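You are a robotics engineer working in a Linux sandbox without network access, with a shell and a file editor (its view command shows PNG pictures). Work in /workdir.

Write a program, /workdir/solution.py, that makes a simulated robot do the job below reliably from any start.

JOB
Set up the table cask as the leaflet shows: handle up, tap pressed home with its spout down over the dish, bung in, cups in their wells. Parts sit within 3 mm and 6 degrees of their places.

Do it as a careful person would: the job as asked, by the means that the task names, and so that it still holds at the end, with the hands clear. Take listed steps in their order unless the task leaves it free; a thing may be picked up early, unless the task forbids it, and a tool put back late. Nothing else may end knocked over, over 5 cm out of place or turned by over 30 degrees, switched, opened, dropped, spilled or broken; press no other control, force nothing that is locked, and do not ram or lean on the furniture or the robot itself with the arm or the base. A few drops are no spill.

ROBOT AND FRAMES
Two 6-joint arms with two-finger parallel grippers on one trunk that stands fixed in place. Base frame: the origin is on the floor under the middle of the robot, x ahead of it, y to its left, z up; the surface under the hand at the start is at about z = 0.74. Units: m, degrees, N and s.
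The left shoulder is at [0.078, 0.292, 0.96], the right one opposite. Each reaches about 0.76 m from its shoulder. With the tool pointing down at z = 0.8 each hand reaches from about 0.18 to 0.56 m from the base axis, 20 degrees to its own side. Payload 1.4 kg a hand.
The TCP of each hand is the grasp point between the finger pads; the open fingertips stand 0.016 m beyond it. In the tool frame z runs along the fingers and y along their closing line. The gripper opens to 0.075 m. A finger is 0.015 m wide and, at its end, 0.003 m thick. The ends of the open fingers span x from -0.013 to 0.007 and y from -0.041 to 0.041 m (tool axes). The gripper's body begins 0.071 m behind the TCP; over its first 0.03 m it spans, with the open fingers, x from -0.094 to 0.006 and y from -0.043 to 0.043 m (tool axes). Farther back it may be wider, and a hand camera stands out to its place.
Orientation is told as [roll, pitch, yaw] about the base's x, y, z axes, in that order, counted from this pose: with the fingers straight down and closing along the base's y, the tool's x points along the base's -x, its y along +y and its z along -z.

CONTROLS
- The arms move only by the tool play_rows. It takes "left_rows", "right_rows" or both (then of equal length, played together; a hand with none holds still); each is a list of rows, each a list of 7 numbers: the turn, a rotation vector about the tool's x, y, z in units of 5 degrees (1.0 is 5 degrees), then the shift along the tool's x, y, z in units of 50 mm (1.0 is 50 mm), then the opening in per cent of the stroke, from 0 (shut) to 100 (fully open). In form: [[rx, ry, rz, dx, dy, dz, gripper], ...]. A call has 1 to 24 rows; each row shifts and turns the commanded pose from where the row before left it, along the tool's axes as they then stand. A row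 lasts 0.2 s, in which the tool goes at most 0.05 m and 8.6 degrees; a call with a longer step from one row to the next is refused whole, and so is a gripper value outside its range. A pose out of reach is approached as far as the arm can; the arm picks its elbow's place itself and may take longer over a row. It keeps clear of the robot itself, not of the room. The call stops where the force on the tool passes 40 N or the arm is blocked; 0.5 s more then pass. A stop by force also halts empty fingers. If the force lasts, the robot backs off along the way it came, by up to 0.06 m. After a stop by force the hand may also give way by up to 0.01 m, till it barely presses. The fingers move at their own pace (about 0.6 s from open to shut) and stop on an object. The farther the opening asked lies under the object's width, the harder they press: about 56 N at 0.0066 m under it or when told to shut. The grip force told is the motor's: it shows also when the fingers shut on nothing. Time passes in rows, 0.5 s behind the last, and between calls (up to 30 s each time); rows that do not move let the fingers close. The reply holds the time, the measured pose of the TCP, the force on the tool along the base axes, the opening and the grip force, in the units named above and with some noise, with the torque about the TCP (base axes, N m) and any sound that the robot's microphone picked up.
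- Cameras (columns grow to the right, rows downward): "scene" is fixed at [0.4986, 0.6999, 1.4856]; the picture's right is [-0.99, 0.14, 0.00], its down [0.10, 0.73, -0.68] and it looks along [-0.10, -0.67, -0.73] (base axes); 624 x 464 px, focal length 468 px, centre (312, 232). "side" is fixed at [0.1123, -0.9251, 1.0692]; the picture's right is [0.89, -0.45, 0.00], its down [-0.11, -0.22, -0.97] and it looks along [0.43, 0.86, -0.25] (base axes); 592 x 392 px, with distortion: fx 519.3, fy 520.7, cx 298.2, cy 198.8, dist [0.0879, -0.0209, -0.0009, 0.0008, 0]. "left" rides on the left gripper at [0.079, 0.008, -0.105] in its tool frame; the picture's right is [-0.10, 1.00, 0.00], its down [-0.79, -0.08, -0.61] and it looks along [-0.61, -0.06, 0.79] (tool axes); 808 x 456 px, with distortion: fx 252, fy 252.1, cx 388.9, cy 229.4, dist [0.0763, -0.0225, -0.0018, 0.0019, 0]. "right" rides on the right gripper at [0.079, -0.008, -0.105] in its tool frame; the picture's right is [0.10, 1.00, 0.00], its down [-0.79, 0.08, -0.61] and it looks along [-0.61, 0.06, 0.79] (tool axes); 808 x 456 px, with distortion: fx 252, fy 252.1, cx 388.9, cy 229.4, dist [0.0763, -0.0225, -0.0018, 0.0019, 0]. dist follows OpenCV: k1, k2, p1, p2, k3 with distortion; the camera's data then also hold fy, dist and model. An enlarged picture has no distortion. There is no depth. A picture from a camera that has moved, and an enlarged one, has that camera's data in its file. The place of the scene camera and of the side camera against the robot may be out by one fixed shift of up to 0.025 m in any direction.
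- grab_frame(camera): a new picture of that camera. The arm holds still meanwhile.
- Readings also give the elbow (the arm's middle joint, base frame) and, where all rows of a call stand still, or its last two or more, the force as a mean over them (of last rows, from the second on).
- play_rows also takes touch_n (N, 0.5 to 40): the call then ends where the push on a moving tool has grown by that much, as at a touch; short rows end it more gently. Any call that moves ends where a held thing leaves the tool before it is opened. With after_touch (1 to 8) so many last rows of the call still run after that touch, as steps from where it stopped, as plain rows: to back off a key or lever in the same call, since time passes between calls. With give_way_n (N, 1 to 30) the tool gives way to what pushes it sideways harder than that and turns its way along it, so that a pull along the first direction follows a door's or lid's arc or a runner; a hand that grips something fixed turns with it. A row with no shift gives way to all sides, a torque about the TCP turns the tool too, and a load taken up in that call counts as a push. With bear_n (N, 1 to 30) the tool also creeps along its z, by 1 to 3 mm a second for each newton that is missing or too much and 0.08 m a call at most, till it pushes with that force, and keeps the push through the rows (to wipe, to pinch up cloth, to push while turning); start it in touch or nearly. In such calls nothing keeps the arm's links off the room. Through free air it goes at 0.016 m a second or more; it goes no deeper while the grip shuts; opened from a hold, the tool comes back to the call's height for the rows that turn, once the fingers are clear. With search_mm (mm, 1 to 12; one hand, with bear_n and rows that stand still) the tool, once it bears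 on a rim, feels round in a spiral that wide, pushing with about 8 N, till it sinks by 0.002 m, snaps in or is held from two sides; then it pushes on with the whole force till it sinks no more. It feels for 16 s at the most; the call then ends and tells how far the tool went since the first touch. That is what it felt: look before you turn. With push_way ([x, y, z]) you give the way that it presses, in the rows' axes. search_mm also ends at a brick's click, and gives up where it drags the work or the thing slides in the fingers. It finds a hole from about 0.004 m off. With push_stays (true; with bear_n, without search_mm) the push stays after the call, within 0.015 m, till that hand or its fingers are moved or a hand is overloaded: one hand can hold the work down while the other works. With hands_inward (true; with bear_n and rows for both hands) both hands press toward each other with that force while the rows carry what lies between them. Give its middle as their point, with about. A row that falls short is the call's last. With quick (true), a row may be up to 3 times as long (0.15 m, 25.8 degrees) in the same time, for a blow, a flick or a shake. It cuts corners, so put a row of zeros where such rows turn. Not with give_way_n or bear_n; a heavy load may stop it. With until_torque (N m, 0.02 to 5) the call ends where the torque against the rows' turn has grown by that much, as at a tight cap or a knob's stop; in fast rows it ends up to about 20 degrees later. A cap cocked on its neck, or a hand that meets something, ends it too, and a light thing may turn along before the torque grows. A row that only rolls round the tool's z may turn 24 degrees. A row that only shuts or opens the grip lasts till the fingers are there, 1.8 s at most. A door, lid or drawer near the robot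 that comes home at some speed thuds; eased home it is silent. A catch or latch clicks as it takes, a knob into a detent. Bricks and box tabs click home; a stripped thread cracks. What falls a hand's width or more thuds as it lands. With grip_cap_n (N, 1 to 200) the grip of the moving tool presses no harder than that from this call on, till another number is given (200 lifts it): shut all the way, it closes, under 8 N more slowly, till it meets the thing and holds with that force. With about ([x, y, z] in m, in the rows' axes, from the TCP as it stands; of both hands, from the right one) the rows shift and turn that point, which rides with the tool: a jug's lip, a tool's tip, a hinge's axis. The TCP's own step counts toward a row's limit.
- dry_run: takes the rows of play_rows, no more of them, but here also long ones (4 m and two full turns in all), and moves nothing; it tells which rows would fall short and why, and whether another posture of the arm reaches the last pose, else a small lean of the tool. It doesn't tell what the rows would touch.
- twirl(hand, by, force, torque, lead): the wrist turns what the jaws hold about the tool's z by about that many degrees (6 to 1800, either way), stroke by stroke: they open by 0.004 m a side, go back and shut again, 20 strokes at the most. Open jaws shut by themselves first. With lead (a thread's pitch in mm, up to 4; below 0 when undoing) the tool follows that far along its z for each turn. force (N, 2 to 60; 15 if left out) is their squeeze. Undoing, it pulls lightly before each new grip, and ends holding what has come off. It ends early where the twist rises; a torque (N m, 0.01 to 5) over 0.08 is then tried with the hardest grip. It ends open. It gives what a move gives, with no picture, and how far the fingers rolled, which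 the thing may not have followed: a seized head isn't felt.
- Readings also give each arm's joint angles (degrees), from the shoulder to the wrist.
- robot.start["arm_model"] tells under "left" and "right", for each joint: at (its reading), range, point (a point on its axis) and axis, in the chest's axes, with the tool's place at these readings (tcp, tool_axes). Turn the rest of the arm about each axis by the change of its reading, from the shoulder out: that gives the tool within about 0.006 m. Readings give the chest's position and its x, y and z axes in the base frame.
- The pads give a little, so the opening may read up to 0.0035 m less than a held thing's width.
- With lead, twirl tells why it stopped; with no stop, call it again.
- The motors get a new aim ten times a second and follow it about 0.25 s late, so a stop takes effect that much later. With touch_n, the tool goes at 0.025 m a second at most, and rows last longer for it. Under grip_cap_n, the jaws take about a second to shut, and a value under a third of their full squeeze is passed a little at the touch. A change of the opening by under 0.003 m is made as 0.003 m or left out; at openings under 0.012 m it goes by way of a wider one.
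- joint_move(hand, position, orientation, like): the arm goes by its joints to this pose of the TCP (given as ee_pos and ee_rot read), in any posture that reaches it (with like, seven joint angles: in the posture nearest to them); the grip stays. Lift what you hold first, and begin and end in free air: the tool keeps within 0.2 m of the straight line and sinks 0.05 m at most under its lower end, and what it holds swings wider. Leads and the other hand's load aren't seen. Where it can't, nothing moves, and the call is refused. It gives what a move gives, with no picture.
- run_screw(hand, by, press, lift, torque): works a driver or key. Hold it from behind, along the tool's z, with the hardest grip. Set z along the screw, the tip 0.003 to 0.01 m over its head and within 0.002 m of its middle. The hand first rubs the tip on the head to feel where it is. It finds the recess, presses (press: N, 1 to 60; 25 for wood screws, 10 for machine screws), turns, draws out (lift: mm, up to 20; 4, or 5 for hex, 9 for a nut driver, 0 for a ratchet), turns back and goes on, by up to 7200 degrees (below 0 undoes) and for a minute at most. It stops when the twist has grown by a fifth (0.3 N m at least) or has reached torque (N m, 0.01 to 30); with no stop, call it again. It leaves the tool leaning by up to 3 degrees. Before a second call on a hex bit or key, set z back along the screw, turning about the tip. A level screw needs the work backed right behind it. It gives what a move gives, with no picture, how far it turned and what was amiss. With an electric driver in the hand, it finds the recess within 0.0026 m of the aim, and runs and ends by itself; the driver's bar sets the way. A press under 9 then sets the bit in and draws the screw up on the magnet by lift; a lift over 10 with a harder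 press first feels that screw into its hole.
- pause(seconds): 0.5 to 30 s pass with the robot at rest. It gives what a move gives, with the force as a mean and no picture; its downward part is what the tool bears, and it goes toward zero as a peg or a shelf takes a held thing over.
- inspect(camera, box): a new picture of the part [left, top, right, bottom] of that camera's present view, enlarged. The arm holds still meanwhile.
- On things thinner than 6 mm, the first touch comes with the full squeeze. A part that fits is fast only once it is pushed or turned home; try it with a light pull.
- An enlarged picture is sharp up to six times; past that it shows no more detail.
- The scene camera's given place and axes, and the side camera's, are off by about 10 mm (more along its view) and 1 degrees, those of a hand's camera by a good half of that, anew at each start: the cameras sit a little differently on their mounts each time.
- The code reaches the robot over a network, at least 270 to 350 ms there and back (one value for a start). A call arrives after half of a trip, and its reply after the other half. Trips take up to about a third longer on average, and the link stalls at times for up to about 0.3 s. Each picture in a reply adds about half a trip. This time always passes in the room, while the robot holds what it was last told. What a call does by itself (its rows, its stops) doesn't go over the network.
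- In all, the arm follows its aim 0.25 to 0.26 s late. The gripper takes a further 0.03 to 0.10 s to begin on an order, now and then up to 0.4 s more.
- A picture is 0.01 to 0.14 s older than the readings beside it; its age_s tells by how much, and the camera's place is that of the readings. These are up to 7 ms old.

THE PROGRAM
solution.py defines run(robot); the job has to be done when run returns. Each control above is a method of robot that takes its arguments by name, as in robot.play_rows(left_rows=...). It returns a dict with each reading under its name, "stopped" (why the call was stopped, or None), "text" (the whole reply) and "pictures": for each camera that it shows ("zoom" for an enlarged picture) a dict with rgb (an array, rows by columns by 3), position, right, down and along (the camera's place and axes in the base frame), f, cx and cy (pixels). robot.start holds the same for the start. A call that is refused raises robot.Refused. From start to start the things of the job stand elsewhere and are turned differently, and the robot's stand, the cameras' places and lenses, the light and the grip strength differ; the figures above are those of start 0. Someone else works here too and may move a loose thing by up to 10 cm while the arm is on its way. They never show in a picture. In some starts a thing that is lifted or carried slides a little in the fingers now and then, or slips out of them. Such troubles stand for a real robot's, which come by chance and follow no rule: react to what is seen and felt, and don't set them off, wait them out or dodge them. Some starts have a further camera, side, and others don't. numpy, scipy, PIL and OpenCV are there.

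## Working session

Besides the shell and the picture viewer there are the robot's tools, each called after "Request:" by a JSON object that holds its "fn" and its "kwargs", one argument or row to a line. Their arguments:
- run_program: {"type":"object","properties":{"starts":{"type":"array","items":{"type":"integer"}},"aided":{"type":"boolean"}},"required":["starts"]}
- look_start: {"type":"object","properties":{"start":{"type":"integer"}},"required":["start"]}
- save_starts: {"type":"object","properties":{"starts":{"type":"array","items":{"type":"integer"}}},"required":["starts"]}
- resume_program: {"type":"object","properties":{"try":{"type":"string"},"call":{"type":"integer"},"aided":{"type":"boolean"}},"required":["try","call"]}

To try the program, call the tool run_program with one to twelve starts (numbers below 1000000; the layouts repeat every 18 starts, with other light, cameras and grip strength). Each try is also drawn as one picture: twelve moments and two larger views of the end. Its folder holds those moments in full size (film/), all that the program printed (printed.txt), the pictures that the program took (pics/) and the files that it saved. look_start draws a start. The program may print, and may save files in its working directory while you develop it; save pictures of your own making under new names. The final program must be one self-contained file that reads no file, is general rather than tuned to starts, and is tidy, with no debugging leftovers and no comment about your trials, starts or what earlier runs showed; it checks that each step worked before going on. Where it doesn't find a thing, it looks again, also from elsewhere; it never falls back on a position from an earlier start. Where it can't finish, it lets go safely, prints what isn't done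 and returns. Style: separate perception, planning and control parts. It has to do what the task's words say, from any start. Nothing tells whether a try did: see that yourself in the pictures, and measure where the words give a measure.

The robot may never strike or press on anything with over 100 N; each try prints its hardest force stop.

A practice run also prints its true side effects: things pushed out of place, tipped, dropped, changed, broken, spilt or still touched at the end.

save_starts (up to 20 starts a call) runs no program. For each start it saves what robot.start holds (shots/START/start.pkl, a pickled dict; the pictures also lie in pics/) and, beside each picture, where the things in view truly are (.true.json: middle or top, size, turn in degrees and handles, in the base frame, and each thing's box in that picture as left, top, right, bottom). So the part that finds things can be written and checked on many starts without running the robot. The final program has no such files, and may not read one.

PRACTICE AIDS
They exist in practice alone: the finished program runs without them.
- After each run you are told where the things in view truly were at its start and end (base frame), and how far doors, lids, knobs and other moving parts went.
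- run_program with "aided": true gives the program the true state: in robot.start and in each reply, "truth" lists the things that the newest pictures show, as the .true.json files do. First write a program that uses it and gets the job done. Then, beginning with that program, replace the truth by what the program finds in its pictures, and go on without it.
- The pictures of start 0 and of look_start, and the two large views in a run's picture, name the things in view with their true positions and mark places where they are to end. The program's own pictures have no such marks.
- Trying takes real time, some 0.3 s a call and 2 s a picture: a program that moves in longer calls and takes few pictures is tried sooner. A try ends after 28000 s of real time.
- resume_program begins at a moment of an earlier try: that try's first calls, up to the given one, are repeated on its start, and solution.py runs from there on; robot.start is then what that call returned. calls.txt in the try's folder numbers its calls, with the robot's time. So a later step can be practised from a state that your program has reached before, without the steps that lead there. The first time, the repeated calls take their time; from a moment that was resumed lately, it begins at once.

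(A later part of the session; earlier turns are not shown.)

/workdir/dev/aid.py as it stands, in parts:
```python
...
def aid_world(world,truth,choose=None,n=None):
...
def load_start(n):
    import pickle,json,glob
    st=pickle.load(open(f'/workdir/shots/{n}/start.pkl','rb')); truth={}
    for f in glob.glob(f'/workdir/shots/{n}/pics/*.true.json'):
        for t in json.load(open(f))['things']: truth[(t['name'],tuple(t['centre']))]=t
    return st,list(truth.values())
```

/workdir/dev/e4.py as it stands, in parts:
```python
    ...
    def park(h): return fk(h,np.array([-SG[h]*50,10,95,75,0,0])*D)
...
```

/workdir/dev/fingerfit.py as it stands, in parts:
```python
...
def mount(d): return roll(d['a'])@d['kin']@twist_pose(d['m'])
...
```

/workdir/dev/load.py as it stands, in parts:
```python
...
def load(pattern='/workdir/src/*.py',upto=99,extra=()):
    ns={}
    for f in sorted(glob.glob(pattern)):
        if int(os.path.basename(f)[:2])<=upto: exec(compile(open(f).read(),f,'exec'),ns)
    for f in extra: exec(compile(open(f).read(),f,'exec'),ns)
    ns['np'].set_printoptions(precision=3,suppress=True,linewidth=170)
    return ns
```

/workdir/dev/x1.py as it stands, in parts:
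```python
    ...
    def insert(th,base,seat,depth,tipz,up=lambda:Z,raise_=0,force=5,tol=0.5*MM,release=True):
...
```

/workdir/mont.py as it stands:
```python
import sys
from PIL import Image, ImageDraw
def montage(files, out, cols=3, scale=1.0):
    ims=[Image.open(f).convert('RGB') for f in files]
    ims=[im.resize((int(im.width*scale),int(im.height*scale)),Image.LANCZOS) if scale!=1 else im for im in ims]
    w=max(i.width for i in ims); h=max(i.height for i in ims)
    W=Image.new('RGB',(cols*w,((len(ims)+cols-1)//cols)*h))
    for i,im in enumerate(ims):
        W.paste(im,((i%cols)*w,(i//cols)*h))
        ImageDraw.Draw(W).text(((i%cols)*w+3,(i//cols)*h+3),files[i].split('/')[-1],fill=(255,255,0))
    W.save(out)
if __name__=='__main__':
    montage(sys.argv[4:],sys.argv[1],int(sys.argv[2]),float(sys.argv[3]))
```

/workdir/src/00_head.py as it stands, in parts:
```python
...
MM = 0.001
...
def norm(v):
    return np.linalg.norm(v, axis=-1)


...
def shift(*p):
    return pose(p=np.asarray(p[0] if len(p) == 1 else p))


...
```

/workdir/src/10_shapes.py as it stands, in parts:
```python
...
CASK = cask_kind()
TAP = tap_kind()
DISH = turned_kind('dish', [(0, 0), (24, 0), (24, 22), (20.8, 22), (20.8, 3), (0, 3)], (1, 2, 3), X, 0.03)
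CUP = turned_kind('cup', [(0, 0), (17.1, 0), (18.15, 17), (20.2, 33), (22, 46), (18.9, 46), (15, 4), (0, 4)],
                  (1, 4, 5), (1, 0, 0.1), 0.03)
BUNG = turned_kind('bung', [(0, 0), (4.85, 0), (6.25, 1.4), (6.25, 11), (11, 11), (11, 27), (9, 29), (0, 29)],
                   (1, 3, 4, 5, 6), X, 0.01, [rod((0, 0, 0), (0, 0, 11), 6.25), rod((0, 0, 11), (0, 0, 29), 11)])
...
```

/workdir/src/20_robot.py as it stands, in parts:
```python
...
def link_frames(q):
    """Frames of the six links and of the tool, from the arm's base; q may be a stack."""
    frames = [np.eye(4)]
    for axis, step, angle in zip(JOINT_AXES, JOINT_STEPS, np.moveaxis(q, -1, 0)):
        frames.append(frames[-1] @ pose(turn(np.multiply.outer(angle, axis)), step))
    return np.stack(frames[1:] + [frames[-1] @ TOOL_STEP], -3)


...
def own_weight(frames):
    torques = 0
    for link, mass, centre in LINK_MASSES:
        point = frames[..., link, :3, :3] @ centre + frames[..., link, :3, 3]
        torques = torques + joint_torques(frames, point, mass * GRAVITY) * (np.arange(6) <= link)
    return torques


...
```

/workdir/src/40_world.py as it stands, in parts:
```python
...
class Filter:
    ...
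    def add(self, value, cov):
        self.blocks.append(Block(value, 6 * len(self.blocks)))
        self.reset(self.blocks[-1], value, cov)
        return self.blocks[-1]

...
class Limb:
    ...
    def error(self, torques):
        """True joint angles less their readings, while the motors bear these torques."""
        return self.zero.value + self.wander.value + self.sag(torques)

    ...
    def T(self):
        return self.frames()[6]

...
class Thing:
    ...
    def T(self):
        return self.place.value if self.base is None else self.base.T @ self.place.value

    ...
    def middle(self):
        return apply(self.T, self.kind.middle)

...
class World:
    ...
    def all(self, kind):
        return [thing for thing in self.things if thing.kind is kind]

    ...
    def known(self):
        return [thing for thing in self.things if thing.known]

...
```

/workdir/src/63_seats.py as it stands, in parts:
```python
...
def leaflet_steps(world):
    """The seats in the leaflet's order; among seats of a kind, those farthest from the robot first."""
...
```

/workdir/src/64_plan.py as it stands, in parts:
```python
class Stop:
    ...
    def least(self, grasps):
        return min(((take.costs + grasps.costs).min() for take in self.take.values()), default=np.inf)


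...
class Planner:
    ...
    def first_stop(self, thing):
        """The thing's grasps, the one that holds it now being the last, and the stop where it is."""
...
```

```bash
cd /workdir; grep -v "mark 0" runs/017_start8/log.txt | cut -c1-170 | tail -n +151 | grep -v identify | head -70; echo ======; grep -v "mark 0" runs/017_start9/log.txt | cut -c1-170 | grep -v "identify.*None" | grep -v "plan None" | uniq -f2 | head -130
```

```text
 374    775     line_up J2 5 rocks 0.54 seen 0.80
 380    798     line_up J2 4 rocks 0.55 seen 0.25
 387    810     pushed [ 0.3  0.5  5.1 -0.1 -0.8 -0.1] F [0.9, -0.2, 0.7] 
 391    818     pushed [ 0.6  0.9  4.9  0.4 -1.  -0.2] F [2.1, 1.6, 2.2] 
 392    825 STOPPED stopped in row 21 (right hand): the arm was blocked (hand on something outside); the commanded pose is now the measured one
 392    825 TROUBLE stopped in row 21 (right hand): the arm was blocked (hand on something outside); the commanded pose is now the measured one @ ['push_home', 'press', '
 396    830 FILL bung [ 0.571 -0.045  0.916]
 396    830   plan ('right', '', np.float64(2.4), 23, array([-4., -1., 22.]), array([ 0.6,  0.2, -0.8])) 0s
 410    879     line_up J2 8 rocks 0.13 seen 1.38
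 421    928     line_up J2 9 rocks 0.42 seen 0.74
 427    939     pushed [ 1.   0.1  5.1  0.2 -0.5 -0.2] F [-6.2, -3.4, -2.5] 
 431    947     pushed [ 1.2  0.3  5.   0.3 -0.9 -0.1] F [-0.2, 1.0, 1.9] 
 432    954 STOPPED stopped in row 21 (right hand): the arm was blocked (hand on something outside); the commanded pose is now the measured one
 432    954 TROUBLE stopped in row 21 (right hand): the arm was blocked (hand on something outside); the commanded pose is now the measured one @ ['push_home', 'press', '
 436    958 FILL bung [ 0.571 -0.045  0.916]
 436    958   plan ('right', '', np.float64(2.4), 23, array([-4., -1., 22.]), array([ 0.6,  0.2, -0.8])) 0s
 450   1007     line_up J2 8 rocks 0.16 seen 0.57
 455   1017     pushed [ 0.7  0.2  5.   0.1 -0.4 -0.2] F [-1.6, 0.0, 1.0] 
 459   1025     pushed [ 0.7  0.6  5.   0.6 -0.8 -0.1] F [2.1, 1.2, 2.0] 
 460   1032 STOPPED stopped in row 21 (right hand): the arm was blocked (hand on something outside); the commanded pose is now the measured one
 460   1032 TROUBLE stopped in row 21 (right hand): the arm was blocked (hand on something outside); the commanded pose is now the measured one @ ['push_home', 'press', '
 464   1037 FILL bung [ 0.57  -0.045  0.916]
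 464   1037   plan ('right', '', np.float64(2.4), 23, array([-4., -1., 22.]), array([ 0.6,  0.2, -0.8])) 0s
 480   1096     line_up J2 10 rocks 0.32 seen 1.09
 483   1103     line_up J2 1 rocks 0.56 seen 0.46
 489   1114     pushed [ 0.6  0.   5.1  0.2 -0.9 -0. ] F [-1.4, -1.3, 1.1] 
 493   1122     pushed [ 1.1  0.4  5.   0.2 -1.1 -0. ] F [0.3, -0.1, 1.0] 
 494   1129 STOPPED stopped in row 21 (right hand): the arm was blocked (hand on something outside); the commanded pose is now the measured one
 494   1129 TROUBLE stopped in row 21 (right hand): the arm was blocked (hand on something outside); the commanded pose is now the measured one @ ['push_home', 'press', '
 498   1134 FILL bung [ 0.57  -0.045  0.916]
 498   1134   plan ('right', '', np.float64(2.5), 23, array([-4., -1., 22.]), array([ 0.6,  0.2, -0.8])) 0s
 505   1146     line_up J2 1 rocks 0.28 seen 0.29
 510   1156     pushed [ 0.4  0.1  5.1  0.  -0.6 -0.1] F [0.4, 1.4, 1.6] 
 514   1164     pushed [ 0.8  0.2  5.2  0.1 -0.8 -0.1] F [-0.6, 0.9, 0.8] 
 515   1171 STOPPED stopped in row 21 (right hand): the arm was blocked (hand on something outside); the commanded pose is now the measured one
 515   1171 TROUBLE stopped in row 21 (right hand): the arm was blocked (hand on something outside); the commanded pose is now the measured one @ ['push_home', 'press', '
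 519   1176 FILL bung [ 0.569 -0.044  0.916]
 519   1176   plan ('right', '', np.float64(2.5), 23, array([-4., -1., 22.]), array([ 0.6,  0.2, -0.8])) 0s
 527   1193     line_up J2 2 rocks 0.20 seen 0.70
 534   1206     pushed [ 1.  -0.1  5.2  0.1 -0.7 -0.2] F [0.3, 0.6, 0.2] 
 538   1214     pushed [ 0.7  0.4  5.1  0.4 -0.9 -0.2] F [4.2, 2.0, 3.3] 
 539   1221 STOPPED stopped in row 21 (right hand): the arm was blocked (hand on something outside); the commanded pose is now the measured one
 539   1221 TROUBLE stopped in row 21 (right hand): the arm was blocked (hand on something outside); the commanded pose is now the measured one @ ['push_home', 'press', '
 543   1225 FILL cask [ 0.604 -0.044  0.864]
 552   1243     track bung main 0.97 ['side', 'right'] [ 0.1 -1.8 -5.2 -1.7 -0.3 -0.1]
 552   1243   plan ('right', '', np.float64(3.4), 16, array([ 0., 81., 87.]), array([-0. , -0.4, -0.9])) 1s
 566   1265   picked 15.4 [ 0.2  0.  -0.7  1.  -0.3 -0.3]
 566   1265   plan ('right', '', np.float64(1.6), 17, array([-0., 81., 88.]), array([ 0. , -0.4, -0.9])) 1s
 580   1306     track cask main 0.94 ['scene', 'side', 'right'] [-4.1 -2.   0.8 -1.  -0.1 -3.4]
 580   1306 TROUBLE the cask has slid in the fingers @ ['run', 'enter', 'check_grip']
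 585   1312 FILL cask [ 0.603 -0.043  0.864]
 585   1312   plan ('right', '', np.float64(1.7), 17, array([ 0., 81., 88.]), array([ 0. , -0.4, -0.9])) 1s
 596   1337     line_up J2 3 rocks 0.90 seen 1.00
 602   1347     pushed [-0.2 -0.2  1.2 -0.3  0.2 -0.1] F [0.6, 1.6, -5.0] 
 607   1355   => 1.1 mm 0.4 deg [-0.1 -0.6  1.2 -0.4 -0.2 -0. ]
 607   1355 FILL bung [ 0.57  -0.044  0.915]
 607   1355   plan ('right', '', np.float64(4.4), 22, array([-7., -2., 29.]), array([ 0.6,  0.2, -0.8])) 1s
 622   1393   picked 20.2 [-8.1  0.5  1.6 -0.2 -2.5  0.4]
 622   1393   plan ('right', '', np.float64(2.3), 22, array([ 0.,  1., 33.]), array([ 0.7,  0.2, -0.7])) 0s
 634   1435     line_up J2 6 rocks 0.33 seen 0.88
 637   1442     line_up J2 1 rocks 0.52 seen 0.24
 642   1451     pushed [ 0.3  0.2 -0.3  0.2  0.   0. ] F [-3.6, -1.6, -1.0] 
 646   1458   => 0.3 mm 0.2 deg [  0.2   0.2  -0.1   0.2   0.  105. ]
 646   1458 FILL cup [ 0.554 -0.143  0.753]
 646   1458   plan ('right', '', np.float64(3.8), 43, array([-3.,  3., 39.]), array([ 0.5, -0.5, -0.6])) 1s
 659   1483   picked 41.4 [-0.6  0.  -0.1  1.1 -0.2 -1.2]
 659   1483   plan ('right', '', np.float64(1.7), 43, array([-3.,  3., 40.]), array([ 0.5, -0.6, -0.6])) 0s
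 668   1508     line_up J2 3 rocks 0.48 seen 0.59
 673   1518     pushed [-0.5  0.4  0.3 -0.4  0.4  0. ] F [1.2, 0.5, -0.6] 
 678   1525   => 0.9 mm 0.2 deg [   0.6   -0.5    0.3   -0.     0.3 -180. ]
======
  13     16   identify scene plinth [0.514 0.07 ] -> ('plinth', array([0.502, 0.06 , 0.753]), -90, array([-0.,  0.,  1.]))
  17     16   identify scene leaflet [0.808 0.106] -> ('leaflet', array([0.805, 0.109, 0.875]), -3, array([-0.,  0.,  1.]))
  21     16   identify scene cask [ 0.559 -0.181] -> ('cask', array([ 0.599, -0.198,  0.815]), -114, array([-0.,  0.,  1.]))
  27     16   identify scene tap block [0.451 0.28 ] -> ('tap block', array([0.449, 0.285, 0.749]), -90, array([-0.,  0.,  1.]))
  31     16   identify scene cup [ 0.366 -0.174] -> ('cup', array([ 0.361, -0.172,  0.761]), 121, array([ 0., -0.,  1.]))
  38     16   identify scene cup [ 0.467 -0.227] -> ('cup', array([ 0.461, -0.228,  0.763]), -165, array([ 0., -0.,  1.]))
  62     16   identify scene cup [0.305 0.097] -> ('tap', array([0.306, 0.099, 0.747]), -46, array([1. , 0.2, 0. ]))
  88     16   identify side cup [ 0.298 -0.655] -> ('dish', array([ 0.302, -0.613,  0.753]), -20, array([ 0., -0., -1.]))
 176    197   identify left saddle rack [0.562 0.301] -> ('saddle rack', array([0.561, 0.304, 0.749]), -91, array([0., 0., 1.]))
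 215    243   identify right cup [ 0.558 -0.312] -> ('cup', array([ 0.557, -0.311,  0.764]), -23, array([-0., -0.,  1.]))
 219    243   identify right cup [ 0.636 -0.038] -> ('cup', array([ 0.635, -0.038,  0.763]), 17, array([ 0., -0.,  1.]))
 253    317   identify left bung [0.292 0.227] -> ('bung', array([0.289, 0.227, 0.754]), -75, array([-0.,  0.,  1.]))
 255    328 survey missing [] off:  cask plinth 18 cask saddle 19 cask saddle 19 table cask 18 wooden bung 19 drip dish 1085 tasting cup 18 tasting cup 18 tasting cup 18 
 259    328 TOW saddle rack [-13.3 -13.5   0.1  -0.    0.  -18. ] left 0.012
 284    414 towed saddle rack [-13.3 -13.5 -18. ] got [-15.8 -12.5 -15.4]
 284    414 FILL saddle [0.559 0.067 0.764]
 284    414   plan ('left', '', np.float64(7.8), 12, array([26.,  0., 46.]), array([-0.6, -0. , -0.8])) 0s
 300    444   picked 11.4 [-0.1 -0.2 -2.  -0.8 -0.4 -0.2]
 300    444   plan ('left', '', np.float64(5.5), 13, array([28., -0., 48.]), array([-0.6,  0. , -0.8])) 0s
 316    497     line_up J2 7 rocks 0.47 seen 1.06
 321    510     line_up J2 2 rocks 0.59 seen 0.74
 327    522     pushed [ 0.5 -0.3  0.3 -0.2 -0.1 -0.3] F [-5.2, 0.7, -0.9] 
 332    528   => 0.5 mm 0.3 deg [ -0.3   0.4   0.2  -0.1  -0.2 179.7]
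 332    528 FILL saddle [0.474 0.067 0.764]
 332    528   plan ('left', '', np.float64(7.5), 12, array([-21.,   0.,  42.]), array([-0.6, -0. , -0.8])) 0s
 349    566   picked 11.4 [ 4.1 -0.4  1.2  0.6  0.4  0. ]
 349    566   plan ('left', '', np.float64(2.3), 13, array([-19.,   0.,  38.]), array([-0.6,  0. , -0.8])) 0s
 360    591     line_up J2 2 rocks 0.24 seen 0.83
 364    599     line_up J2 1 rocks 0.08 seen 0.08
 371    611     pushed [ 0.3  0.1  0.5  0.1  0.2 -0.4] F [-1.2, -0.6, -0.2] 
 376    618   => 0.3 mm 0.4 deg [ -0.1   0.    0.2  -0.2  -0.2 179.7]
 376    618 FILL dish [0.408 0.067 0.753]
 376    618   plan ('right', 'A', np.float64(18.1), 48, array([ 1., -3.,  4.]), array([-0.2,  0.6,  0.8])) 5s
 383    644     track dish main 0 ['side', 'right'] [ 0. -0.  0.  0.  0.  0.]
 385    644 TROUBLE the dish is not where it was @ ['pick', 'grasp', 'see']
 391    644   identify scene dish [0.496 0.458] -> ('dish', array([0.497, 0.458, 0.751]), 99, array([-0., -0.,  1.]))
 391    644 FILL dish [0.408 0.067 0.753]
 391    644   plan ('left', '', np.float64(5.2), 48, array([-0.,  4., 27.]), array([ 0. , -0.3, -0.9])) 0s
 399    670     track dish main 0 ['scene', 'side', 'left'] [0. 0. 0. 0. 0. 0.]
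 402    670 TROUBLE the dish is not where it was @ ['pick', 'grasp', 'see']
 406    670   identify scene dish [ 0.929 -0.343] -> ('dish', array([ 0.971, -0.361,  0.747]), -17, array([1. , 0.1, 0. ]))
 406    670 FILL dish [0.408 0.067 0.753]
 406    670 TROUBLE no way to bring the dish @ ['attempt', 'fill']
 406    670 FILL dish [0.408 0.067 0.753]
 406    670 TROUBLE no way to bring the dish @ ['attempt', 'fill']
 406    670 FILL dish [0.408 0.067 0.753]
 406    670 TROUBLE no way to bring the dish @ ['attempt', 'fill']
 406    670 FILL dish [0.408 0.067 0.753]
 406    670 TROUBLE no way to bring the dish @ ['attempt', 'fill']
 406    670 FILL dish [0.408 0.067 0.753]
 406    670 TROUBLE no way to bring the dish @ ['attempt', 'fill']
 406    670 FILL dish [0.408 0.067 0.753]
 406    670 TROUBLE no way to bring the dish @ ['attempt', 'fill']
 406    670 FILL cask [0.585 0.068 0.865]
 406    670   plan ('right', 'T', np.float64(25.2), 24, array([  7., -20., 157.]), array([-0.6,  0. , -0.8])) 8s
 423    739   picked 23.6 [-0.1 -0.3  0.6 -0.4 -0.   0.1]
 423    739   plan ('right', 'T', np.float64(10.7), 26, array([  7., -20., 157.]), array([-0.6, -0. , -0.8])) 1s
 435    762   plan ('right', '', np.float64(5.0), 16, array([ 0., 81., 87.]), array([-0. , -0.4, -0.9])) 1s
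 452    802     track cask main 0.96 ['scene', 'side', 'right'] [ -3.5  31.8 -22.6  19.7   0.4  -2.3]
 452    802   picked 15.6 [-0.  -0.  -0.6  1.4 19.6 -1.9]
 452    802   plan ('right', '', np.float64(5.8), 18, array([ 0., 81., 88.]), array([ 0. , -0.7, -0.7])) 1s
 457    815     track cask main 0.96 ['scene', 'side', 'right'] [-12.5  33.5 -24.1  21.1   2.6  -8.1]
 457    815 TROUBLE the cask has slid in the fingers @ ['run', 'approach', 'check_grip']
 460    815 FILL cask [0.585 0.068 0.865]
 460    815   plan ('right', 'T', np.float64(14.3), 17, array([-1., 85., 88.]), array([ 0.2, -0.9, -0.4])) 5s
 465    835     track cask main 0.96 ['scene', 'side', 'right'] [ -3.7  15.1 -13.9   9.5   2.   -0.1]
 465    835 TROUBLE the cask has slid in the fingers @ ['fill', 'put_down', 'check_grip']
 468    835 FILL cask [0.585 0.068 0.865]
 468    835   plan ('right', 'T', np.float64(15.0), 17, array([-0., 85., 88.]), array([ 0.2, -1. , -0.2])) 9s
 479    865   plan ('right', '', np.float64(5.6), 16, array([ 0., 81., 87.]), array([-0. , -0.4, -0.9])) 1s
 494    892     track cask main 0.96 ['scene', 'side', 'right'] [-12.2  31.3 -22.5  18.9   1.5  -9.5]
 494    892   picked 15.4 [-2.7  0.3 -1.   5.5 18.9 -7.9]
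 494    892   plan ('right', 'T', np.float64(11.7), 17, array([-0., 84., 87.]), array([ 0.1, -0.7, -0.7])) 5s
 500    916     track cask main 0.96 ['scene', 'side', 'right'] [-3.   8.  -8.7  5.1  0.8 -1.5]
 500    916 TROUBLE the cask has slid in the fingers @ ['fill', 'put_down', 'check_grip']
 503    916 FILL cask [0.585 0.068 0.865]
 503    916   plan ('right', 'T', np.float64(12.1), 17, array([-0., 84., 87.]), array([ 0.1, -0.7, -0.7])) 5s
 514    940   plan ('right', '', np.float64(5.0), 16, array([ 0., 80., 87.]), array([-0. , -0.3, -1. ])) 1s
 528    962     track cask main 0.98 ['scene', 'side', 'right'] [ -9.6  28.5 -21.8  18.2   0.9  -7.8]
 528    962   picked 15.4 [-2.8  0.1 -1.5  2.8 18.  -7.3]
 528    962   plan ('right', '', np.float64(2.6), 17, array([-0., 83., 87.]), array([ 0.1, -0.5, -0.8])) 1s
 533    972     track cask main 0.95 ['scene', 'side', 'right'] [ -9.1  14.6 -11.8   9.6   2.3  -3.5]
 533    972 TROUBLE the cask has slid in the fingers @ ['run', 'approach', 'check_grip']
 536    972 FILL cask [0.585 0.068 0.865]
 536    972   plan ('right', 'T', np.float64(13.4), 17, array([-0., 84., 87.]), array([ 0.1, -0.7, -0.7])) 3s
 541    990     track cask main 0.97 ['scene', 'side', 'right'] [-1.   4.2 -5.1  3.7  0.7  0.1]
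 541    990 TROUBLE the cask has slid in the fingers @ ['fill', 'put_down', 'check_grip']
 544    990 FILL cask [0.585 0.068 0.865]
 544    990   plan ('right', 'T', np.float64(11.7), 17, array([-1., 85., 87.]), array([ 0.1, -0.7, -0.7])) 4s
 549   1004     track cask main 0.97 ['scene', 'side', 'right'] [ 1.  -2.  -6.5  0.1  0.6 -0.1]
 557   1043 TROUBLE row 1 steps farther than a row can; nothing moved @ ['f', 'call', '_answer']
 557   1043 FILL cask [0.584 0.066 0.865]
 557   1043   plan ('right', '', np.float64(6.9), 16, array([ 1., 81., 87.]), array([ 0.2, -0.4, -0.9])) 1s
 558   1046 TROUBLE row 1 steps farther than a row can; nothing moved @ ['f', 'call', '_answer']
 558   1046 FILL cask [0.584 0.066 0.865]
 558   1046   plan ('right', '', np.float64(6.9), 16, array([ 1., 81., 87.]), array([ 0.2, -0.4, -0.9])) 1s
 559   1049 TROUBLE row 1 steps farther than a row can; nothing moved @ ['f', 'call', '_answer']
 559   1049 FILL cup [ 0.53  -0.032  0.754]
 559   1049   plan ('right', '', np.float64(4.3), 43, array([-4., -1., 39.]), array([ 0.7,  0.2, -0.6])) 0s
 567   1072     track cup main None [] [0. 0. 0. 0. 0. 0.]
 574   1090 TROUBLE the jaws missed the cup @ ['fill', 'pick', 'grasp']
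 578   1102 FILL cup [ 0.53  -0.031  0.754]
 578   1102   plan ('right', '', np.float64(4.3), 43, array([-4., -1., 39.]), array([ 0.7,  0.2, -0.6])) 0s
 593   1140   picked 41.4 [-2.7  0.5 -0.1 -0.1 -0.4  1.3]
 593   1140   plan ('right', '', np.float64(1.8), 43, array([-3., -0., 41.]), array([ 0.7,  0.2, -0.6])) 0s
 602   1166     line_up J2 3 rocks 0.58 seen 2.58
 607   1183     line_up J2 3 rocks 0.37 seen 0.52
 613   1195     pushed [-1.4  0.4  1.3 -0.4  0.4 -0.5] F [-0.1, 0.0, -1.4] 
 617   1202   => 1.2 mm 0.6 deg [  0.7  -1.    0.2  -0.5  -0.5 119.5]
 617   1202 FILL cup [0.529 0.165 0.754]
 617   1202   plan ('left', '', np.float64(3.6), 43, array([ 5., -0., 39.]), array([-0.8,  0. , -0.6])) 1s
 638   1254     track cask main 0 ['scene', 'left', 'right'] [ 0.  0. -0.  0.  0.  0.]
 638   1254 TROUBLE the cask is not where it was @ ['fill', 'pick', 'see']
 645   1254   identify scene cask [ 0.463 -0.342] -> ('cask', array([ 0.461, -0.305,  0.788]), -85, array([-1. , -0.3,  0. ]))
 645   1254 FILL cup [0.529 0.165 0.754]
 645   1254   plan ('left', '', np.float64(1.5), 44, array([ 4., -0., 37.]), array([-0.8,  0. , -0.6])) 0s
 654   1285     line_up J2 1 rocks 0.08 seen 1.01
 659   1295     pushed [-0.2  0.2  0.5  0.4  0.8  0.2] F [-1.0, 0.4, -0.3] 
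 664   1303   => 0.6 mm 0.2 deg [   0.5   -0.2    0.1    0.2    0.2 -119.8]
 664   1303 FILL cup [ 0.44  -0.032  0.754]
 664   1303   plan ('right', '', np.float64(3.9), 43, array([ 1., -5., 41.]), array([-0.1,  0.5, -0.9])) 1s
 682   1356     track cup main 0.92 ['side', 'right'] [ 5.1  1.8  0.4 -0.5  1.  -0. ]
 682   1356   picked 40.6 [ 9.7 -0.6 -2.5  2.4  2.3 -1.9]
 682   1356   plan ('right', '', np.float64(1.7), 43, array([  4., -14.,  38.]), array([-0.1,  0.5, -0.9])) 1s
 694   1398     line_up J2 6 rocks 0.68 seen 1.79
 699   1415     line_up J2 3 rocks 0.46 seen 0.50
 704   1426     pushed [-0.1 -0.6  0.4 -0.1  0.2 -0.2] F [-0.9, 0.1, 0.2] 
 708   1433   => 0.6 mm 0.6 deg [ 0.5 -0.4  0.4  0.1 -0.6 14.8]
 708   1433 FILL cup [0.439 0.165 0.753]
 708   1433   plan ('right', 'T', np.float64(13.8), 42, array([-4., -2., 42.]), array([ 0.2,  0.1, -1. ])) 3s
```

```bash
cd /workdir; cut -c1-150 runs/017_start9/log.txt | head -24; sed -n '553,562p' runs/017_start9/calls.txt | cut -c1-220; ls runs/017_start9 | head -30
```

```text
  13     16   identify scene plinth [0.514 0.07 ] -> ('plinth', array([0.502, 0.06 , 0.753]), -90, array([-0.,  0.,  1.]))
  17     16   identify scene leaflet [0.808 0.106] -> ('leaflet', array([0.805, 0.109, 0.875]), -3, array([-0.,  0.,  1.]))
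  21     16   identify scene cask [ 0.559 -0.181] -> ('cask', array([ 0.599, -0.198,  0.815]), -114, array([-0.,  0.,  1.]))
  22     16   identify scene saddle rack [0.471 0.282] -> None
  23     16   identify scene saddle rack [ 0.985 -0.175] -> None
  27     16   identify scene tap block [0.451 0.28 ] -> ('tap block', array([0.449, 0.285, 0.749]), -90, array([-0.,  0.,  1.]))
  31     16   identify scene cup [ 0.366 -0.174] -> ('cup', array([ 0.361, -0.172,  0.761]), 121, array([ 0., -0.,  1.]))
  32     16   identify scene cup [ 0.536 -0.035] -> None
  33     16   identify scene cup [ 0.447 -0.036] -> None
  34     16   identify scene cup [ 0.181 -0.167] -> None
  38     16   identify scene cup [ 0.467 -0.227] -> ('cup', array([ 0.461, -0.228,  0.763]), -165, array([ 0., -0.,  1.]))
  40     16   identify scene cup [ 0.245 -0.644] -> None
  42     16     track dish mark 0 ['scene', 'side'] [-0.  0.  0.  0.  0.  0.]
  42     16   identify scene cup [0.148 0.631] -> None
  43     16   identify scene cup [ 0.174 -0.09 ] -> None
  44     16   identify scene cup [ 0.361 -0.037] -> None
  45     16   identify scene cup [ 0.175 -0.13 ] -> None
  46     16   identify scene cup [ 0.935 -0.269] -> None
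  47     16   identify scene cup [ 0.175 -0.007] -> None
  51     16     track dish mark 0 ['scene', 'side', 'left', 'right'] [0. 0. 0. 0. 0. 0.]
  51     16   identify scene cup [0.415 0.062] -> None
  53     16     track dish mark 0 ['scene', 'right'] [ 0.  0. -0.  0.  0.  0.]
  53     16     track dish mark 0 ['scene', 'right'] [0. 0. 0. 0. 0. 0.]
  53     16   identify scene cup [ 0.942 -0.349] -> None
553 1026.3 s play_rows
554 1031.9 s play_rows
555 1037.4 s play_rows
556 1041.5 s play_rows
557 1043.2 s play_rows
558 1046.1 s play_rows
559 1049.2 s play_rows
560 1051.8 s play_rows
561 1053.9 s play_rows
562 1059.6 s play_rows
calls.txt
film.png
log.txt
printed.txt
solution.py
v0256s_scene.jpg
v0257s_side.jpg
v0258s_left.jpg
v0259s_right.jpg
v0383_right.jpg
v0383_side.jpg
v0385_right.jpg
v0385_side.jpg
v0399_left.jpg
v0399_scene.jpg
v0399_side.jpg
v0402_left.jpg
v0402_scene.jpg
v0402_side.jpg
v0638_left.jpg
v0638_right.jpg
v0638_scene.jpg
v0733_scene.jpg
v0733_side.jpg
```

```bash
cd /workdir; python mont.py /tmp/m.png 2 0.8 runs/017_start9/v0256s_scene.jpg runs/017_start9/v0257s_side.jpg runs/017_start8/v0086s_scene.jpg runs/017_start8/v0087s_side.jpg 2>&1 | tail -1; ls runs/017_start8/*s_*.jpg runs/017_start9/*s_*.jpg
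```

```text
runs/017_start8/v0086s_scene.jpg
runs/017_start8/v0087s_side.jpg
runs/017_start8/v0088s_left.jpg
runs/017_start8/v0089s_right.jpg
runs/017_start9/v0256s_scene.jpg
runs/017_start9/v0257s_side.jpg
runs/017_start9/v0258s_left.jpg
runs/017_start9/v0259s_right.jpg
```

View /tmp/m.png

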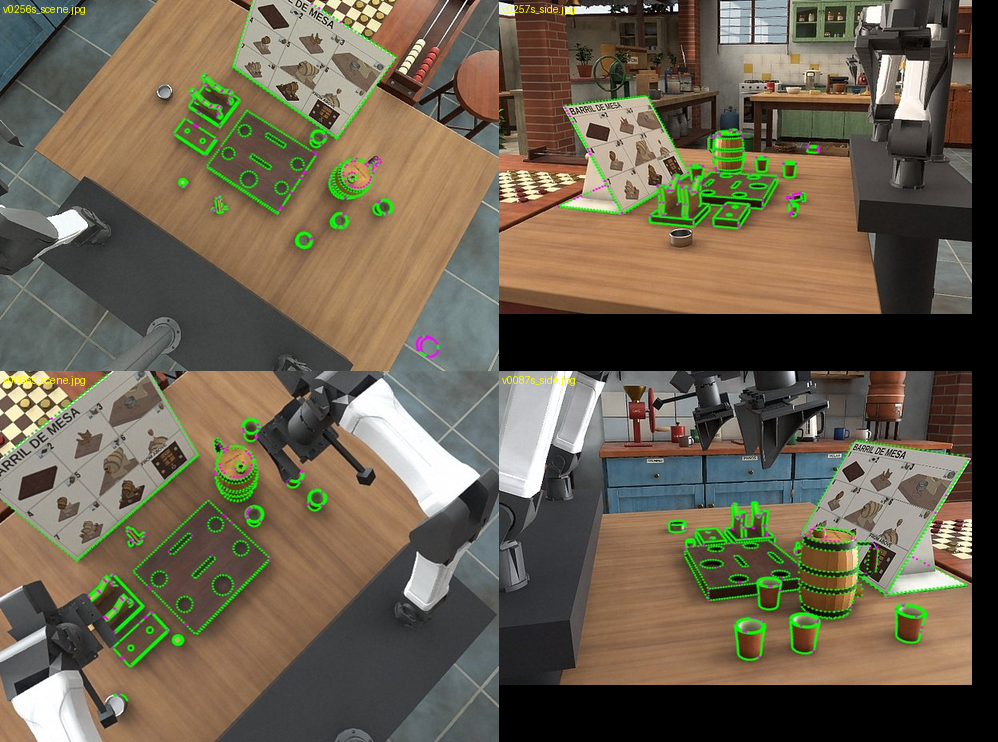

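```bash
cd /workdir; cat dev/find1.py dev/aid.py dev/load.py; sed -n 1,40p src/20_robot.py; cat src/60_space.py | sed -n 1,146p | grep -n "def \|^[A-Z_]* =" 
```

```text
import sys,time; sys.path.insert(0,'/workdir/dev')
from load import *
globals().update(load(extra=['/workdir/dev/aid.py']))
SK={}
for n in map(int,sys.argv[1:]):
    st,tr=load_start(n); w=World(st); aid_world(w,tr,lambda th,G,t:G[0]); E=Eyes(None,w); F=Finder(w,E); F.sketches=SK; cam=w.fixed_cameras[0]; pic=Picture(st['pictures']['scene'])
    for k in (PLINTH,CASK,BLOCK,CUP):
        for th in w.all(k):
            if th.known: E.track(th,[(cam,pic)],UPSETS[:1])
    for s in w.all(SADDLE): s.set_on(w.one(RACK))
    kn={th:th.known for th in w.things}
    for th in w.things: th.known=False
    out=f'{n}:'; t=time.time()
    for k in (PLINTH,LEAFLET,CASK,RACK,BLOCK,DISH,CUP,TAP,BUNG):
        for th in w.all(k):
            r=F.search(th,View(w,cam,pic,th),TABLE_AREA,30000,6,True)
            if k is LEAFLET: th.put(r[0][0],1,1); th.known=True; out+=f' leaf{apply(th.T,[0.095,0,0])[:2]}{yaw_of(th.T)/DEG:.0f} {r[0][1]:.2f}'; continue
            cands=[x for x in w.all(k) if kn[x] and not x.known]
            hit=[(i,x) for i,(T,s) in enumerate(r) for x in cands if norm(apply(T,k.middle)-x.middle)<0.02]
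            if hit:
                i,x=hit[0]; out+=f' {k.name[:4]} {i} {r[i][1]:.2f}/{r[i+1][1] if i+1<len(r) else 0:.2f}'
            else: x=cands[0] if cands else None; out+=f' {k.name[:4]} MISS({E.in_sight(cam,x) if x else -1:.1f})'
            if x:
                x.known=True
                for y in w.riders(x): y.known=True
    print(out,f'{time.time()-t:.0f}s',flush=True)
NAMES={'cask plinth':PLINTH,'cask saddle':SADDLE,'table cask':CASK,'wooden bung':BUNG,'drip dish':DISH,'tasting cup':CUP,'brass tap':TAP,'tap block':BLOCK,'saddle rack':RACK}
np.set_printoptions(precision=3,suppress=True,linewidth=170)
def truth_poses(t):
    k=NAMES[t['name']]; c=np.array(t['centre']); T=shift(c[0],c[1],TABLE_Z)@spin(Z,t['yaw']*DEG)
    if k is SADDLE: return [shift(0,0,0.017)@T]
    if k is CASK: return [T@shift(0,-0.019,0)]
    if k is BUNG and t['tilt']>135: return [T@BUNG.rests[1]]
    if k is BUNG and t['tilt']>45 or k is TAP:
        return [shift(c[0],c[1],TABLE_Z)@spin(Z,a*DEG)@shift(-apply(r,k.middle)*[1,1,0])@r for a in range(0,360,15) for r in (k.rests[:2] if k is TAP else k.rests[2:])]
    return [T]
LEAF={0:(.814,-.176,0),1:(.807,.056,-2),2:(0.799,-0.075,0),3:(.801,-.045,4),4:(.81,.12,0),5:(.804,-.151,3),6:(.805,.262,-1),7:(.80,.093,-3),8:(.809,-.04,0),9:(.805,.109,-3),10:(.812,.105,-1),11:(.796,.133,-1),12:(.766,.236,0),13:(.781,-.026,6),14:(.80,.08,0),15:(.784,.065,-6),16:(.814,.151,-1),17:(.786,.097,-1)}
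def aid_world(world,truth,choose=None,n=None):
    used=set()
    for t in truth:
        if t['name'] not in NAMES: continue
        k=NAMES[t['name']]; thing=[x for x in world.all(k) if x not in used][0]; used.add(thing)
        G=truth_poses(t); thing.put(G[0] if len(G)==1 else choose(thing,G,t),(1,1,0.3),(0.2,0.2,1))
    if not world.one(RACK).known:
        a,b=[s.T for s in world.all(SADDLE)]; T=a.copy(); T[:3,3]=(a[:3,3]+b[:3,3])/2; T[2,3]=TABLE_Z; world.one(RACK).put(T,(1,1,.3),(.2,.2,1))
    for s in world.all(SADDLE): s.set_on(world.one(RACK))
    x,y,a=LEAF[n or 0]; world.one(LEAFLET).put(shift(x,y,TABLE_Z)@spin(Z,a*DEG)@shift(-0.095,0,0),5,1)
def load_start(n):
    import pickle,json,glob
    st=pickle.load(open(f'/workdir/shots/{n}/start.pkl','rb')); truth={}
    for f in glob.glob(f'/workdir/shots/{n}/pics/*.true.json'):
        for t in json.load(open(f))['things']: truth[(t['name'],tuple(t['centre']))]=t
    return st,list(truth.values())
import glob,sys,pickle,json,os
def load(pattern='/workdir/src/*.py',upto=99,extra=()):
    ns={}
    for f in sorted(glob.glob(pattern)):
        if int(os.path.basename(f)[:2])<=upto: exec(compile(open(f).read(),f,'exec'),ns)
    for f in extra: exec(compile(open(f).read(),f,'exec'),ns)
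    ns['np'].set_printoptions(precision=3,suppress=True,linewidth=170)
    return ns


# ======================================================================================
# The robot's model
# ======================================================================================

JOINT_AXES = np.array([Z, Y, Y, Y, X, Z])
JOINT_STEPS = np.array([(0, 0, 0), (20, 0, 0), (0, 0, 264), (-60, 0, 245), (0, 0, 74), (0, 0, 0)]) * MM
TOOL_STEP = at(44, 0, 166.3)
JOINT_LOW = np.array([-140, -86, 19, -87, -87, -117]) * DEG
JOINT_HIGH = np.array([140, 116, 173, 87, 87, 117]) * DEG
LINK_MASSES = [(1, 1.24, (0, 0, 0.13)), (2, 0.85, (-0.054, 0, 0.12)), (3, 0.46, (0, 0, 0.054)),
               (4, 0.35, (0.03, 0, 0)), (5, 0.6, (0, 0, 0.07))]
STIFFNESS = np.array([80, 80, 80, 10, 10, 10])
GRAVITY = -9.81 * Z
STROKE = 75 * MM
FINGERTIP = 15 * MM


def link_frames(q):
    """Frames of the six links and of the tool, from the arm's base; q may be a stack."""
    frames = [np.eye(4)]
    for axis, step, angle in zip(JOINT_AXES, JOINT_STEPS, np.moveaxis(q, -1, 0)):
        frames.append(frames[-1] @ pose(turn(np.multiply.outer(angle, axis)), step))
    return np.stack(frames[1:] + [frames[-1] @ TOOL_STEP], -3)


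def joint_angles(tool):
    """Joint angles, elbow up, for a tool pose from the arm's base; NaN where it is too far."""
    R = tool[..., :3, :3]
    wrist = tool[..., :3, 3] - R @ TOOL_STEP[:3, 3]
    heading = np.arctan2(wrist[..., 1], wrist[..., 0])
    M = turn(np.multiply.outer(-heading, Z)) @ R
    pitch = np.arctan2(M[..., 0, 2], M[..., 2, 2]) % (2 * np.pi)
    upper, fore, short = norm(JOINT_STEPS[2:5])
    out = norm(wrist[..., :2]) - JOINT_STEPS[1, 0] - short * np.sin(pitch)
    up = wrist[..., 2] - short * np.cos(pitch)
    cosine = (out ** 2 + up ** 2 - upper ** 2 - fore ** 2) / (2 * upper * fore)
    bend = np.arccos(np.where(abs(cosine) <= 1, cosine, np.nan))
    shoulder = np.arctan2(out, up) - np.arctan2(fore * np.sin(bend), upper + fore * np.cos(bend))
7:FAR = 35 * MM
8:ARM_ROOM = 4 * MM
9:TRAVEL_ROOM = 30 * MM
10:TABLE_GRAZE = 2 * MM
13:def solid_gap(solids, poses, points, radii=0):
31:def hand_gap(gap, tools, openings):
39:def body_gap(solids, T):
45:def finger_solids(*openings):
57:    def __init__(self, world, limb, without=(), other_q=None, jaws=None):
67:    def gap(self, poses, points, radii=0):
80:    def clearance(self, q, openings, load=None):
99:JOINT_REACH = np.array([0.5, 0.5, 0.4, 0.25, 0.2, 0.14])
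102:def joint_distance(a, b):
107:def route(space, start, goal, opening, load, rng):
112:    def free(q):
116:    def open_between(a, b):
```

```bash
cd /workdir; cat dev/plantest.py; sed -n 50,146p src/60_space.py; cat src/66_tow.py | sed -n 1,90p
```

```text
import sys,time; sys.path.insert(0,'/workdir/dev')
from load import *
globals().update(load(upto=69,extra=['/workdir/dev/aid.py']))
rng=np.random.default_rng(1)
def setq(l,q): l.torques=own_weight(link_frames(q)); l.aim=l.reading=q-l.error(l.torques)
full=sys.argv[1]=='full'
for n in map(int,sys.argv[2:]):
    st,tr=load_start(n); w=World(st); aid_world(w,tr,lambda th,G,t:G[rng.integers(len(G))],n); P=Planner(w); TW=Towing(w,P); seats=leaflet_steps(w)
    for l in w.limbs: setq(l,P.park(l))
    out=f'== {n}'
    for base,mk in ((w.one(PLINTH),lambda:TW.plinth_tasks(seats,seats)),(w.one(RACK),TW.rack_tasks)):
        t=time.time(); tasks=mk(); a=[TW.strain(base,base.T,k) for k in tasks]; r=TW.plan(base,base.T,tasks)
        f=lambda a:' '.join(f'{x:.0f}' for x in a)
        out+=f' | {base.kind.name[:6]} [{f(a)}]'
        if r:
            h,m=r; T=m.goal@inverse(h.T)@base.T; d=T[:2,3]-base.T[:2,3]; out+=f' tow {(d/MM).round()} {yaw_of(inverse(base.T)@T)/DEG:.0f} {m.limb.name[0]} c{m.cost:.0f} w{m.width/MM:.0f} crowd {TW.crowding(base,T):.0f}'; base.put(T,1,1)
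            out+=f' -> [{f([TW.strain(base,base.T,k) for k in tasks])}]'
        out+=f' {time.time()-t:.0f}s'
    print(out,flush=True)
    if not full: continue
    out='    '; used=set()
    for seat in seats:
        t=time.time(); thing=min([x for x in w.all(seat.kind) if x not in used],key=lambda x:x.T[0,3] if seat.kind is SADDLE else norm(x.middle-seat.T[:3,3])); used.add(thing)
        m=P.next_move(thing,seat); out+=f' {thing.kind.name[:3]}:'+('NONE' if m is None else f"{m.limb.name[0]}{''.join('A' if s.giver else 'T' for s in m.via)}{m.cost:.0f}")+f'({time.time()-t:.0f}s)'
        thing.mount(seat.base,seat.place,1,1)
    print(out,flush=True)

class Space:
    """What one arm may run into: the table, the things, the trunk, itself and the other arm.

    other_q and jaws, if given, stand for the other arm's joint angles and for its openings.
    """

    def __init__(self, world, limb, without=(), other_q=None, jaws=None):
        self.limb = limb
        other = world.other(limb)
        frames = other.frames(other_q)
        jaws = np.round(np.array(jaws or [other.opening]) / MM)
        self.gaps = [body_gap(finger_solids(*jaws), frames[6]), body_gap(TRUNK.solids, np.eye(4))]
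        self.gaps += [body_gap(thing.kind.solids, thing.T) for thing in world.known()
                      if not any(map(thing.goes_with, (limb, *without)))]
        self.other = ball_centres(frames)

    def gap(self, poses, points, radii=0):
        heights = poses[:, 2, :3] @ points.T + poses[:, 2, 3:] - radii
        gaps = [heights.min(1) - TABLE_Z + TABLE_GRAZE] + [gap(poses, points, radii) for gap in self.gaps]
        gaps = np.min(gaps, 0)
        reach = (norm(points) + radii).max() + BALL_RADII + FAR
        near = norm(poses[:, None, :3, 3] - self.other) < reach
        for j in np.flatnonzero(near.any(0)):
            k = near[:, j]
            centres = np.einsum('nij,ni->nj', poses[k, :3, :3], self.other[j] - poses[k, :3, 3])
            apart = cdist(centres, points) - radii - BALL_RADII[j] - ARM_ROOM
            gaps[k] = np.minimum(gaps[k], apart.min(1))
        return gaps

    def clearance(self, q, openings, load=None):
        """Least distance of the arm from anything, for a stack of joint angles.

        load are the points, in the tool's frame, of what the hand carries.
        """
        frames = self.limb.frames(q)
        gaps = [hand_gap(self.gap, frames[:, 6], openings)]
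        for link in (2, 3, 4):
            balls = ARM_BALLS[link]
            gaps.append(self.gap(frames[:, link], balls[:, :3], balls[:, 3] + ARM_ROOM))
        centres = ball_centres(frames)
        hand, upper = BALL_LINKS == 6, BALL_LINKS < 3
        apart = norm(centres[:, hand, None] - centres[:, None, upper])
        gaps.append(4 * (apart - BALL_RADII[hand, None] - BALL_RADII[upper]).min((1, 2)))
        if load is not None:
            gaps.append(self.gap(frames[:, 6], load))
        return np.min(gaps, 0)


JOINT_REACH = np.array([0.5, 0.5, 0.4, 0.25, 0.2, 0.14])


def joint_distance(a, b):
    """About how far the hand's farthest point goes between two sets of joint angles."""
    return norm((a - b) * JOINT_REACH)


def route(space, start, goal, opening, load, rng):
    """Joint angles that lead from start to goal well clear of everything, or None."""
    ends = np.array([start, goal])
    end_gaps = space.clearance(ends, opening, load)

    def free(q):
        near_ends = (end_gaps - 2 * MM + 0.12 * joint_distance(q[:, None], ends)).min(1)
        return space.clearance(q, opening, load) > np.minimum(near_ends, room)

    def open_between(a, b):
        return free(np.linspace(a, b, 3 + int(joint_distance(a, b) / (14 * MM)))[1:-1]).all()

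    for count, noise, room in ((60, 0.5, TRAVEL_ROOM), (150, 1, 20 * MM), (400, 1.5, 12 * MM)):
        share = np.clip(rng.uniform(-0.5, 1.5, (count, 1)), 0, 1)
        tools = space.limb.frames(start + share * (goal - start))[:, 6]
        inward = unit(space.limb.root[:3, 3] - tools[:, :3, 3]) * [1, 1, 0]
        size = rng.uniform(0.1, 1, (count, 1))
        tools[:, :3, 3] += size * (0.2 * Z + inward * rng.uniform(0, 0.15, (count, 1)))
        q = space.limb.solve(tools) + size * noise * rng.normal(size=(count, 6)) * 15 * DEG
        q = q[space.limb.margin(q) > 0]
        nodes = np.r_[ends, q[free(q)]]
        lengths = joint_distance(nodes[:, None], nodes) + 0.03
        lengths *= 1 + noise * lengths
        checked = set()
        while len(checked) < 2 * count:
            before = dijkstra(lengths, indices=1, return_predecessors=True)[1]
            if before[0] < 0:
                break
            chain = [0]
            while chain[-1] != 1:
                chain.append(before[chain[-1]])
            for a, b in zip(chain, chain[1:]):
                if (a, b) not in checked:
                    checked.add((a, b))
                    if not open_between(nodes[a], nodes[b]):
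                        lengths[a, b] = lengths[b, a] = np.inf
                        break
            else:
                return nodes[chain]
    return None


class Towing:
    """Plans a short slide of the rack or the plinth where the arms can't work well at its place."""

    EASY = 3.5
    SHIFTS = [(0, 0)] + [(length, angle) for length in (19, 38) for angle in (90, 135, 180, 225, 270)]
    TURNS = (0, -12, 12, -18, 18, -23, 23)

    def __init__(self, world, planner):
        self.world, self.planner = world, planner

    def rack_tasks(self):
        """For each saddle in the rack, the nearer one first, a function that rates taking it out."""
        saddles = sorted(self.world.riders(self.world.one(RACK)), key=lambda saddle: saddle.T[0, 3])

        def rate(k):
            for saddle in saddles[:k]:
                saddle.known = False
            grasps, stop = self.planner.first_stop(saddles[k])
            return stop.least(grasps)
        return [functools.partial(rate, k) for k in range(len(saddles))]

    def plinth_tasks(self, seats, empty):
        """For each empty seat, a function that rates filling it once those before it are filled."""
        spare = [thing for thing in self.world.things if not any(seat.holds(thing) for seat in seats)]
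        things = [spare.pop([thing.kind for thing in spare].index(seat.kind)) for seat in empty]

        def rate(k):
            for thing, seat in zip(things[:k], empty):
                thing.mount(seat.base, seat.place, 1, 1)
            grasps = grasps_of(empty[k].kind)
            return self.planner.seat_stop(things[k], empty[k], grasps).least(grasps) - 8 * (empty[k].kind is TAP)
        return [functools.partial(rate, k) for k in range(len(empty))]

    def strain(self, base, T, task):
        """How much harder than easy a task is with the base at the pose T."""
        with self.world.imagined():
            base.put(T, 1, 1)
            return np.clip(task() - self.EASY, 0, 100)

    def crowding(self, base, T):
        """The cost of what the base meets on its way to T; only the empty block may be nudged."""
        move = pose_twist(inverse(base.T) @ T)
        poses = np.array([base.T @ twist_pose(share * move) for share in (0, 0.35, 0.7, 1)])
        cost = 0
        for other in self.world.known():
            if not other.goes_with(base):
                gaps = body_gap(other.kind.solids, other.T)(poses, surface_points(base.kind.mesh, 8 * MM))
                lack = min(gaps[0] - 1 * MM, 8 * MM) - gaps.min()
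                if lack > 0:
                    cost += 3 + lack / (4 * MM) if other.kind is BLOCK and lack < 18 * MM else np.inf
        return cost

    def carry(self, base, T):
        """The cheapest (handle, Move) that slides the base to the pose T."""
        best = None
        for handle in [base] if base.kind is PLINTH else self.world.riders(base):
            grasps = clear_of(tow_grasps(handle.kind), handle, self.world.riders(handle))
            slide = T @ inverse(base.T)
            for limb in self.world.limbs:
                take = Stations(self.planner.space(limb, [handle]), handle.kind, handle.T, grasps, lift=0)
                with self.world.imagined():
                    base.put(T, 1, 1)
                    leave = Stations(self.planner.space(limb, [handle]), handle.kind, handle.T, grasps, lift=0)
                same = norm((slide @ take.tools - leave.tools).reshape(-1, 16)) < 1e-3
                costs = np.where(same, take.costs + leave.costs + grasps.costs, np.inf)
                if costs.min() < (best[1].cost if best else np.inf):
                    chain = [Stop(handle.T, {}, {limb: take}), Stop(None, {limb: leave}, {})]
                    best = handle, Move(limb, grasps, costs.argmin(), chain, costs.min())
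        return best

    def plan(self, base, home, tasks):
        """The (handle, Move) that best eases the tasks and keeps the base near home, or None."""
        strains = [self.strain(base, base.T, task) for task in tasks]
        tasks = [tasks[k] for k in np.argsort(strains)[::-1]]
        options = [(3 + length / 25 + (turn_ / 16) ** 2,
                    shift(about_z(angle) * length * MM) @ home @ spin(Z, turn_ * DEG))
                   for length, angle in self.SHIFTS for turn_ in self.TURNS]
        least, best = sum(strains), None
        for cost, T in sorted(options, key=lambda option: option[0]):
            if cost < least:
                cost += self.crowding(base, T)
            for task in tasks:
                if cost < least:
                    cost += self.strain(base, T, task)
            tow = self.carry(base, T) if cost < least else None
            if tow and cost + 0.2 * tow[1].cost < least:
                least, best = cost + 0.2 * tow[1].cost, tow
        return best
```

```bash
cd /workdir; cat > dev/take1.py <<'E'
import sys,time; sys.path.insert(0,'/workdir/dev')
from load import *
globals().update(load(upto=69,extra=['/workdir/dev/aid.py']))
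rng=np.random.default_rng(1)
def setq(l,q): l.torques=own_weight(link_frames(q)); l.aim=l.reading=q-l.error(l.torques)
for n in map(int,sys.argv[2:]):
    st,tr=load_start(n); w=World(st); aid_world(w,tr,lambda th,G,t:G[rng.integers(len(G))],n); P=Planner(w); seats=leaflet_steps(w)
    for l in w.limbs: l.base.value=shift(-float(sys.argv[1])*MM,0,0)@l.base.value; setq(l,P.park(l))
    def take(th): g,s=P.first_stop(th); return s.least(g)
    now={th:take(th) for th in w.known() if th.kind in (CUP,DISH,TAP,BUNG,CASK)}
    out=f'{n}:'; used=set()
    for seat in seats:
        th=min([x for x in w.all(seat.kind) if x not in used],key=lambda x:norm(x.middle-seat.T[:3,3])); used.add(th)
        if th in now and th.known:
            c=take(th)
            if c>8: out+=f' {th.kind.name}@{th.middle[:2].round(2)} {now[th]:.0f}->{c:.0f}'
        th.mount(seat.base,seat.place,1,1)
    print(out,flush=True)
E
export OMP_NUM_THREADS=1; (python dev/take1.py 0 $(seq 0 17) > /tmp/a.txt &  python dev/take1.py 15 $(seq 0 17) > /tmp/b.txt; wait); cat /tmp/a.txt; echo; cat /tmp/b.txt
```

```text
0: cask@[ 0.61 -0.28] 10->10
1: bung@[0.66 0.1 ] 3->inf
2:
3:
4: tap@[0.65 0.12] 12->inf
5: cask@[ 0.6  -0.37] 9->9
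6:
7: cask@[ 0.62 -0.1 ] 10->10 cup@[0.69 0.01] inf->inf
8: cask@[ 0.6  -0.27] 9->9
9: cask@[ 0.6 -0.2] 9->9
10:
11: cask@[ 0.58 -0.05] 9->9
12:
13:
14:
15: cask@[ 0.59 -0.29] 8->8
16: cask@[ 0.61 -0.12] 9->9
17: cask@[ 0.59 -0.16] 10->10

0: cask@[ 0.61 -0.28] 10->10
1: bung@[0.66 0.1 ] 4->inf
2:
3:
4: tap@[0.65 0.12] inf->inf
5: cask@[ 0.6  -0.37] 10->10
6:
7: cask@[ 0.62 -0.1 ] 10->10 cup@[0.69 0.01] inf->inf
8: cask@[ 0.6  -0.27] 10->10 tap@[0.66 0.02] inf->inf
9: cask@[ 0.6 -0.2] 9->9
10: cask@[ 0.53 -0.13] 9->9
11: cask@[ 0.58 -0.05] 10->10
12:
13:
14:
15: cask@[ 0.59 -0.29] 8->8
16: cask@[ 0.61 -0.12] 10->10
17: cask@[ 0.59 -0.16] 10->10 tap@[0.59 0.45] 8->8
```

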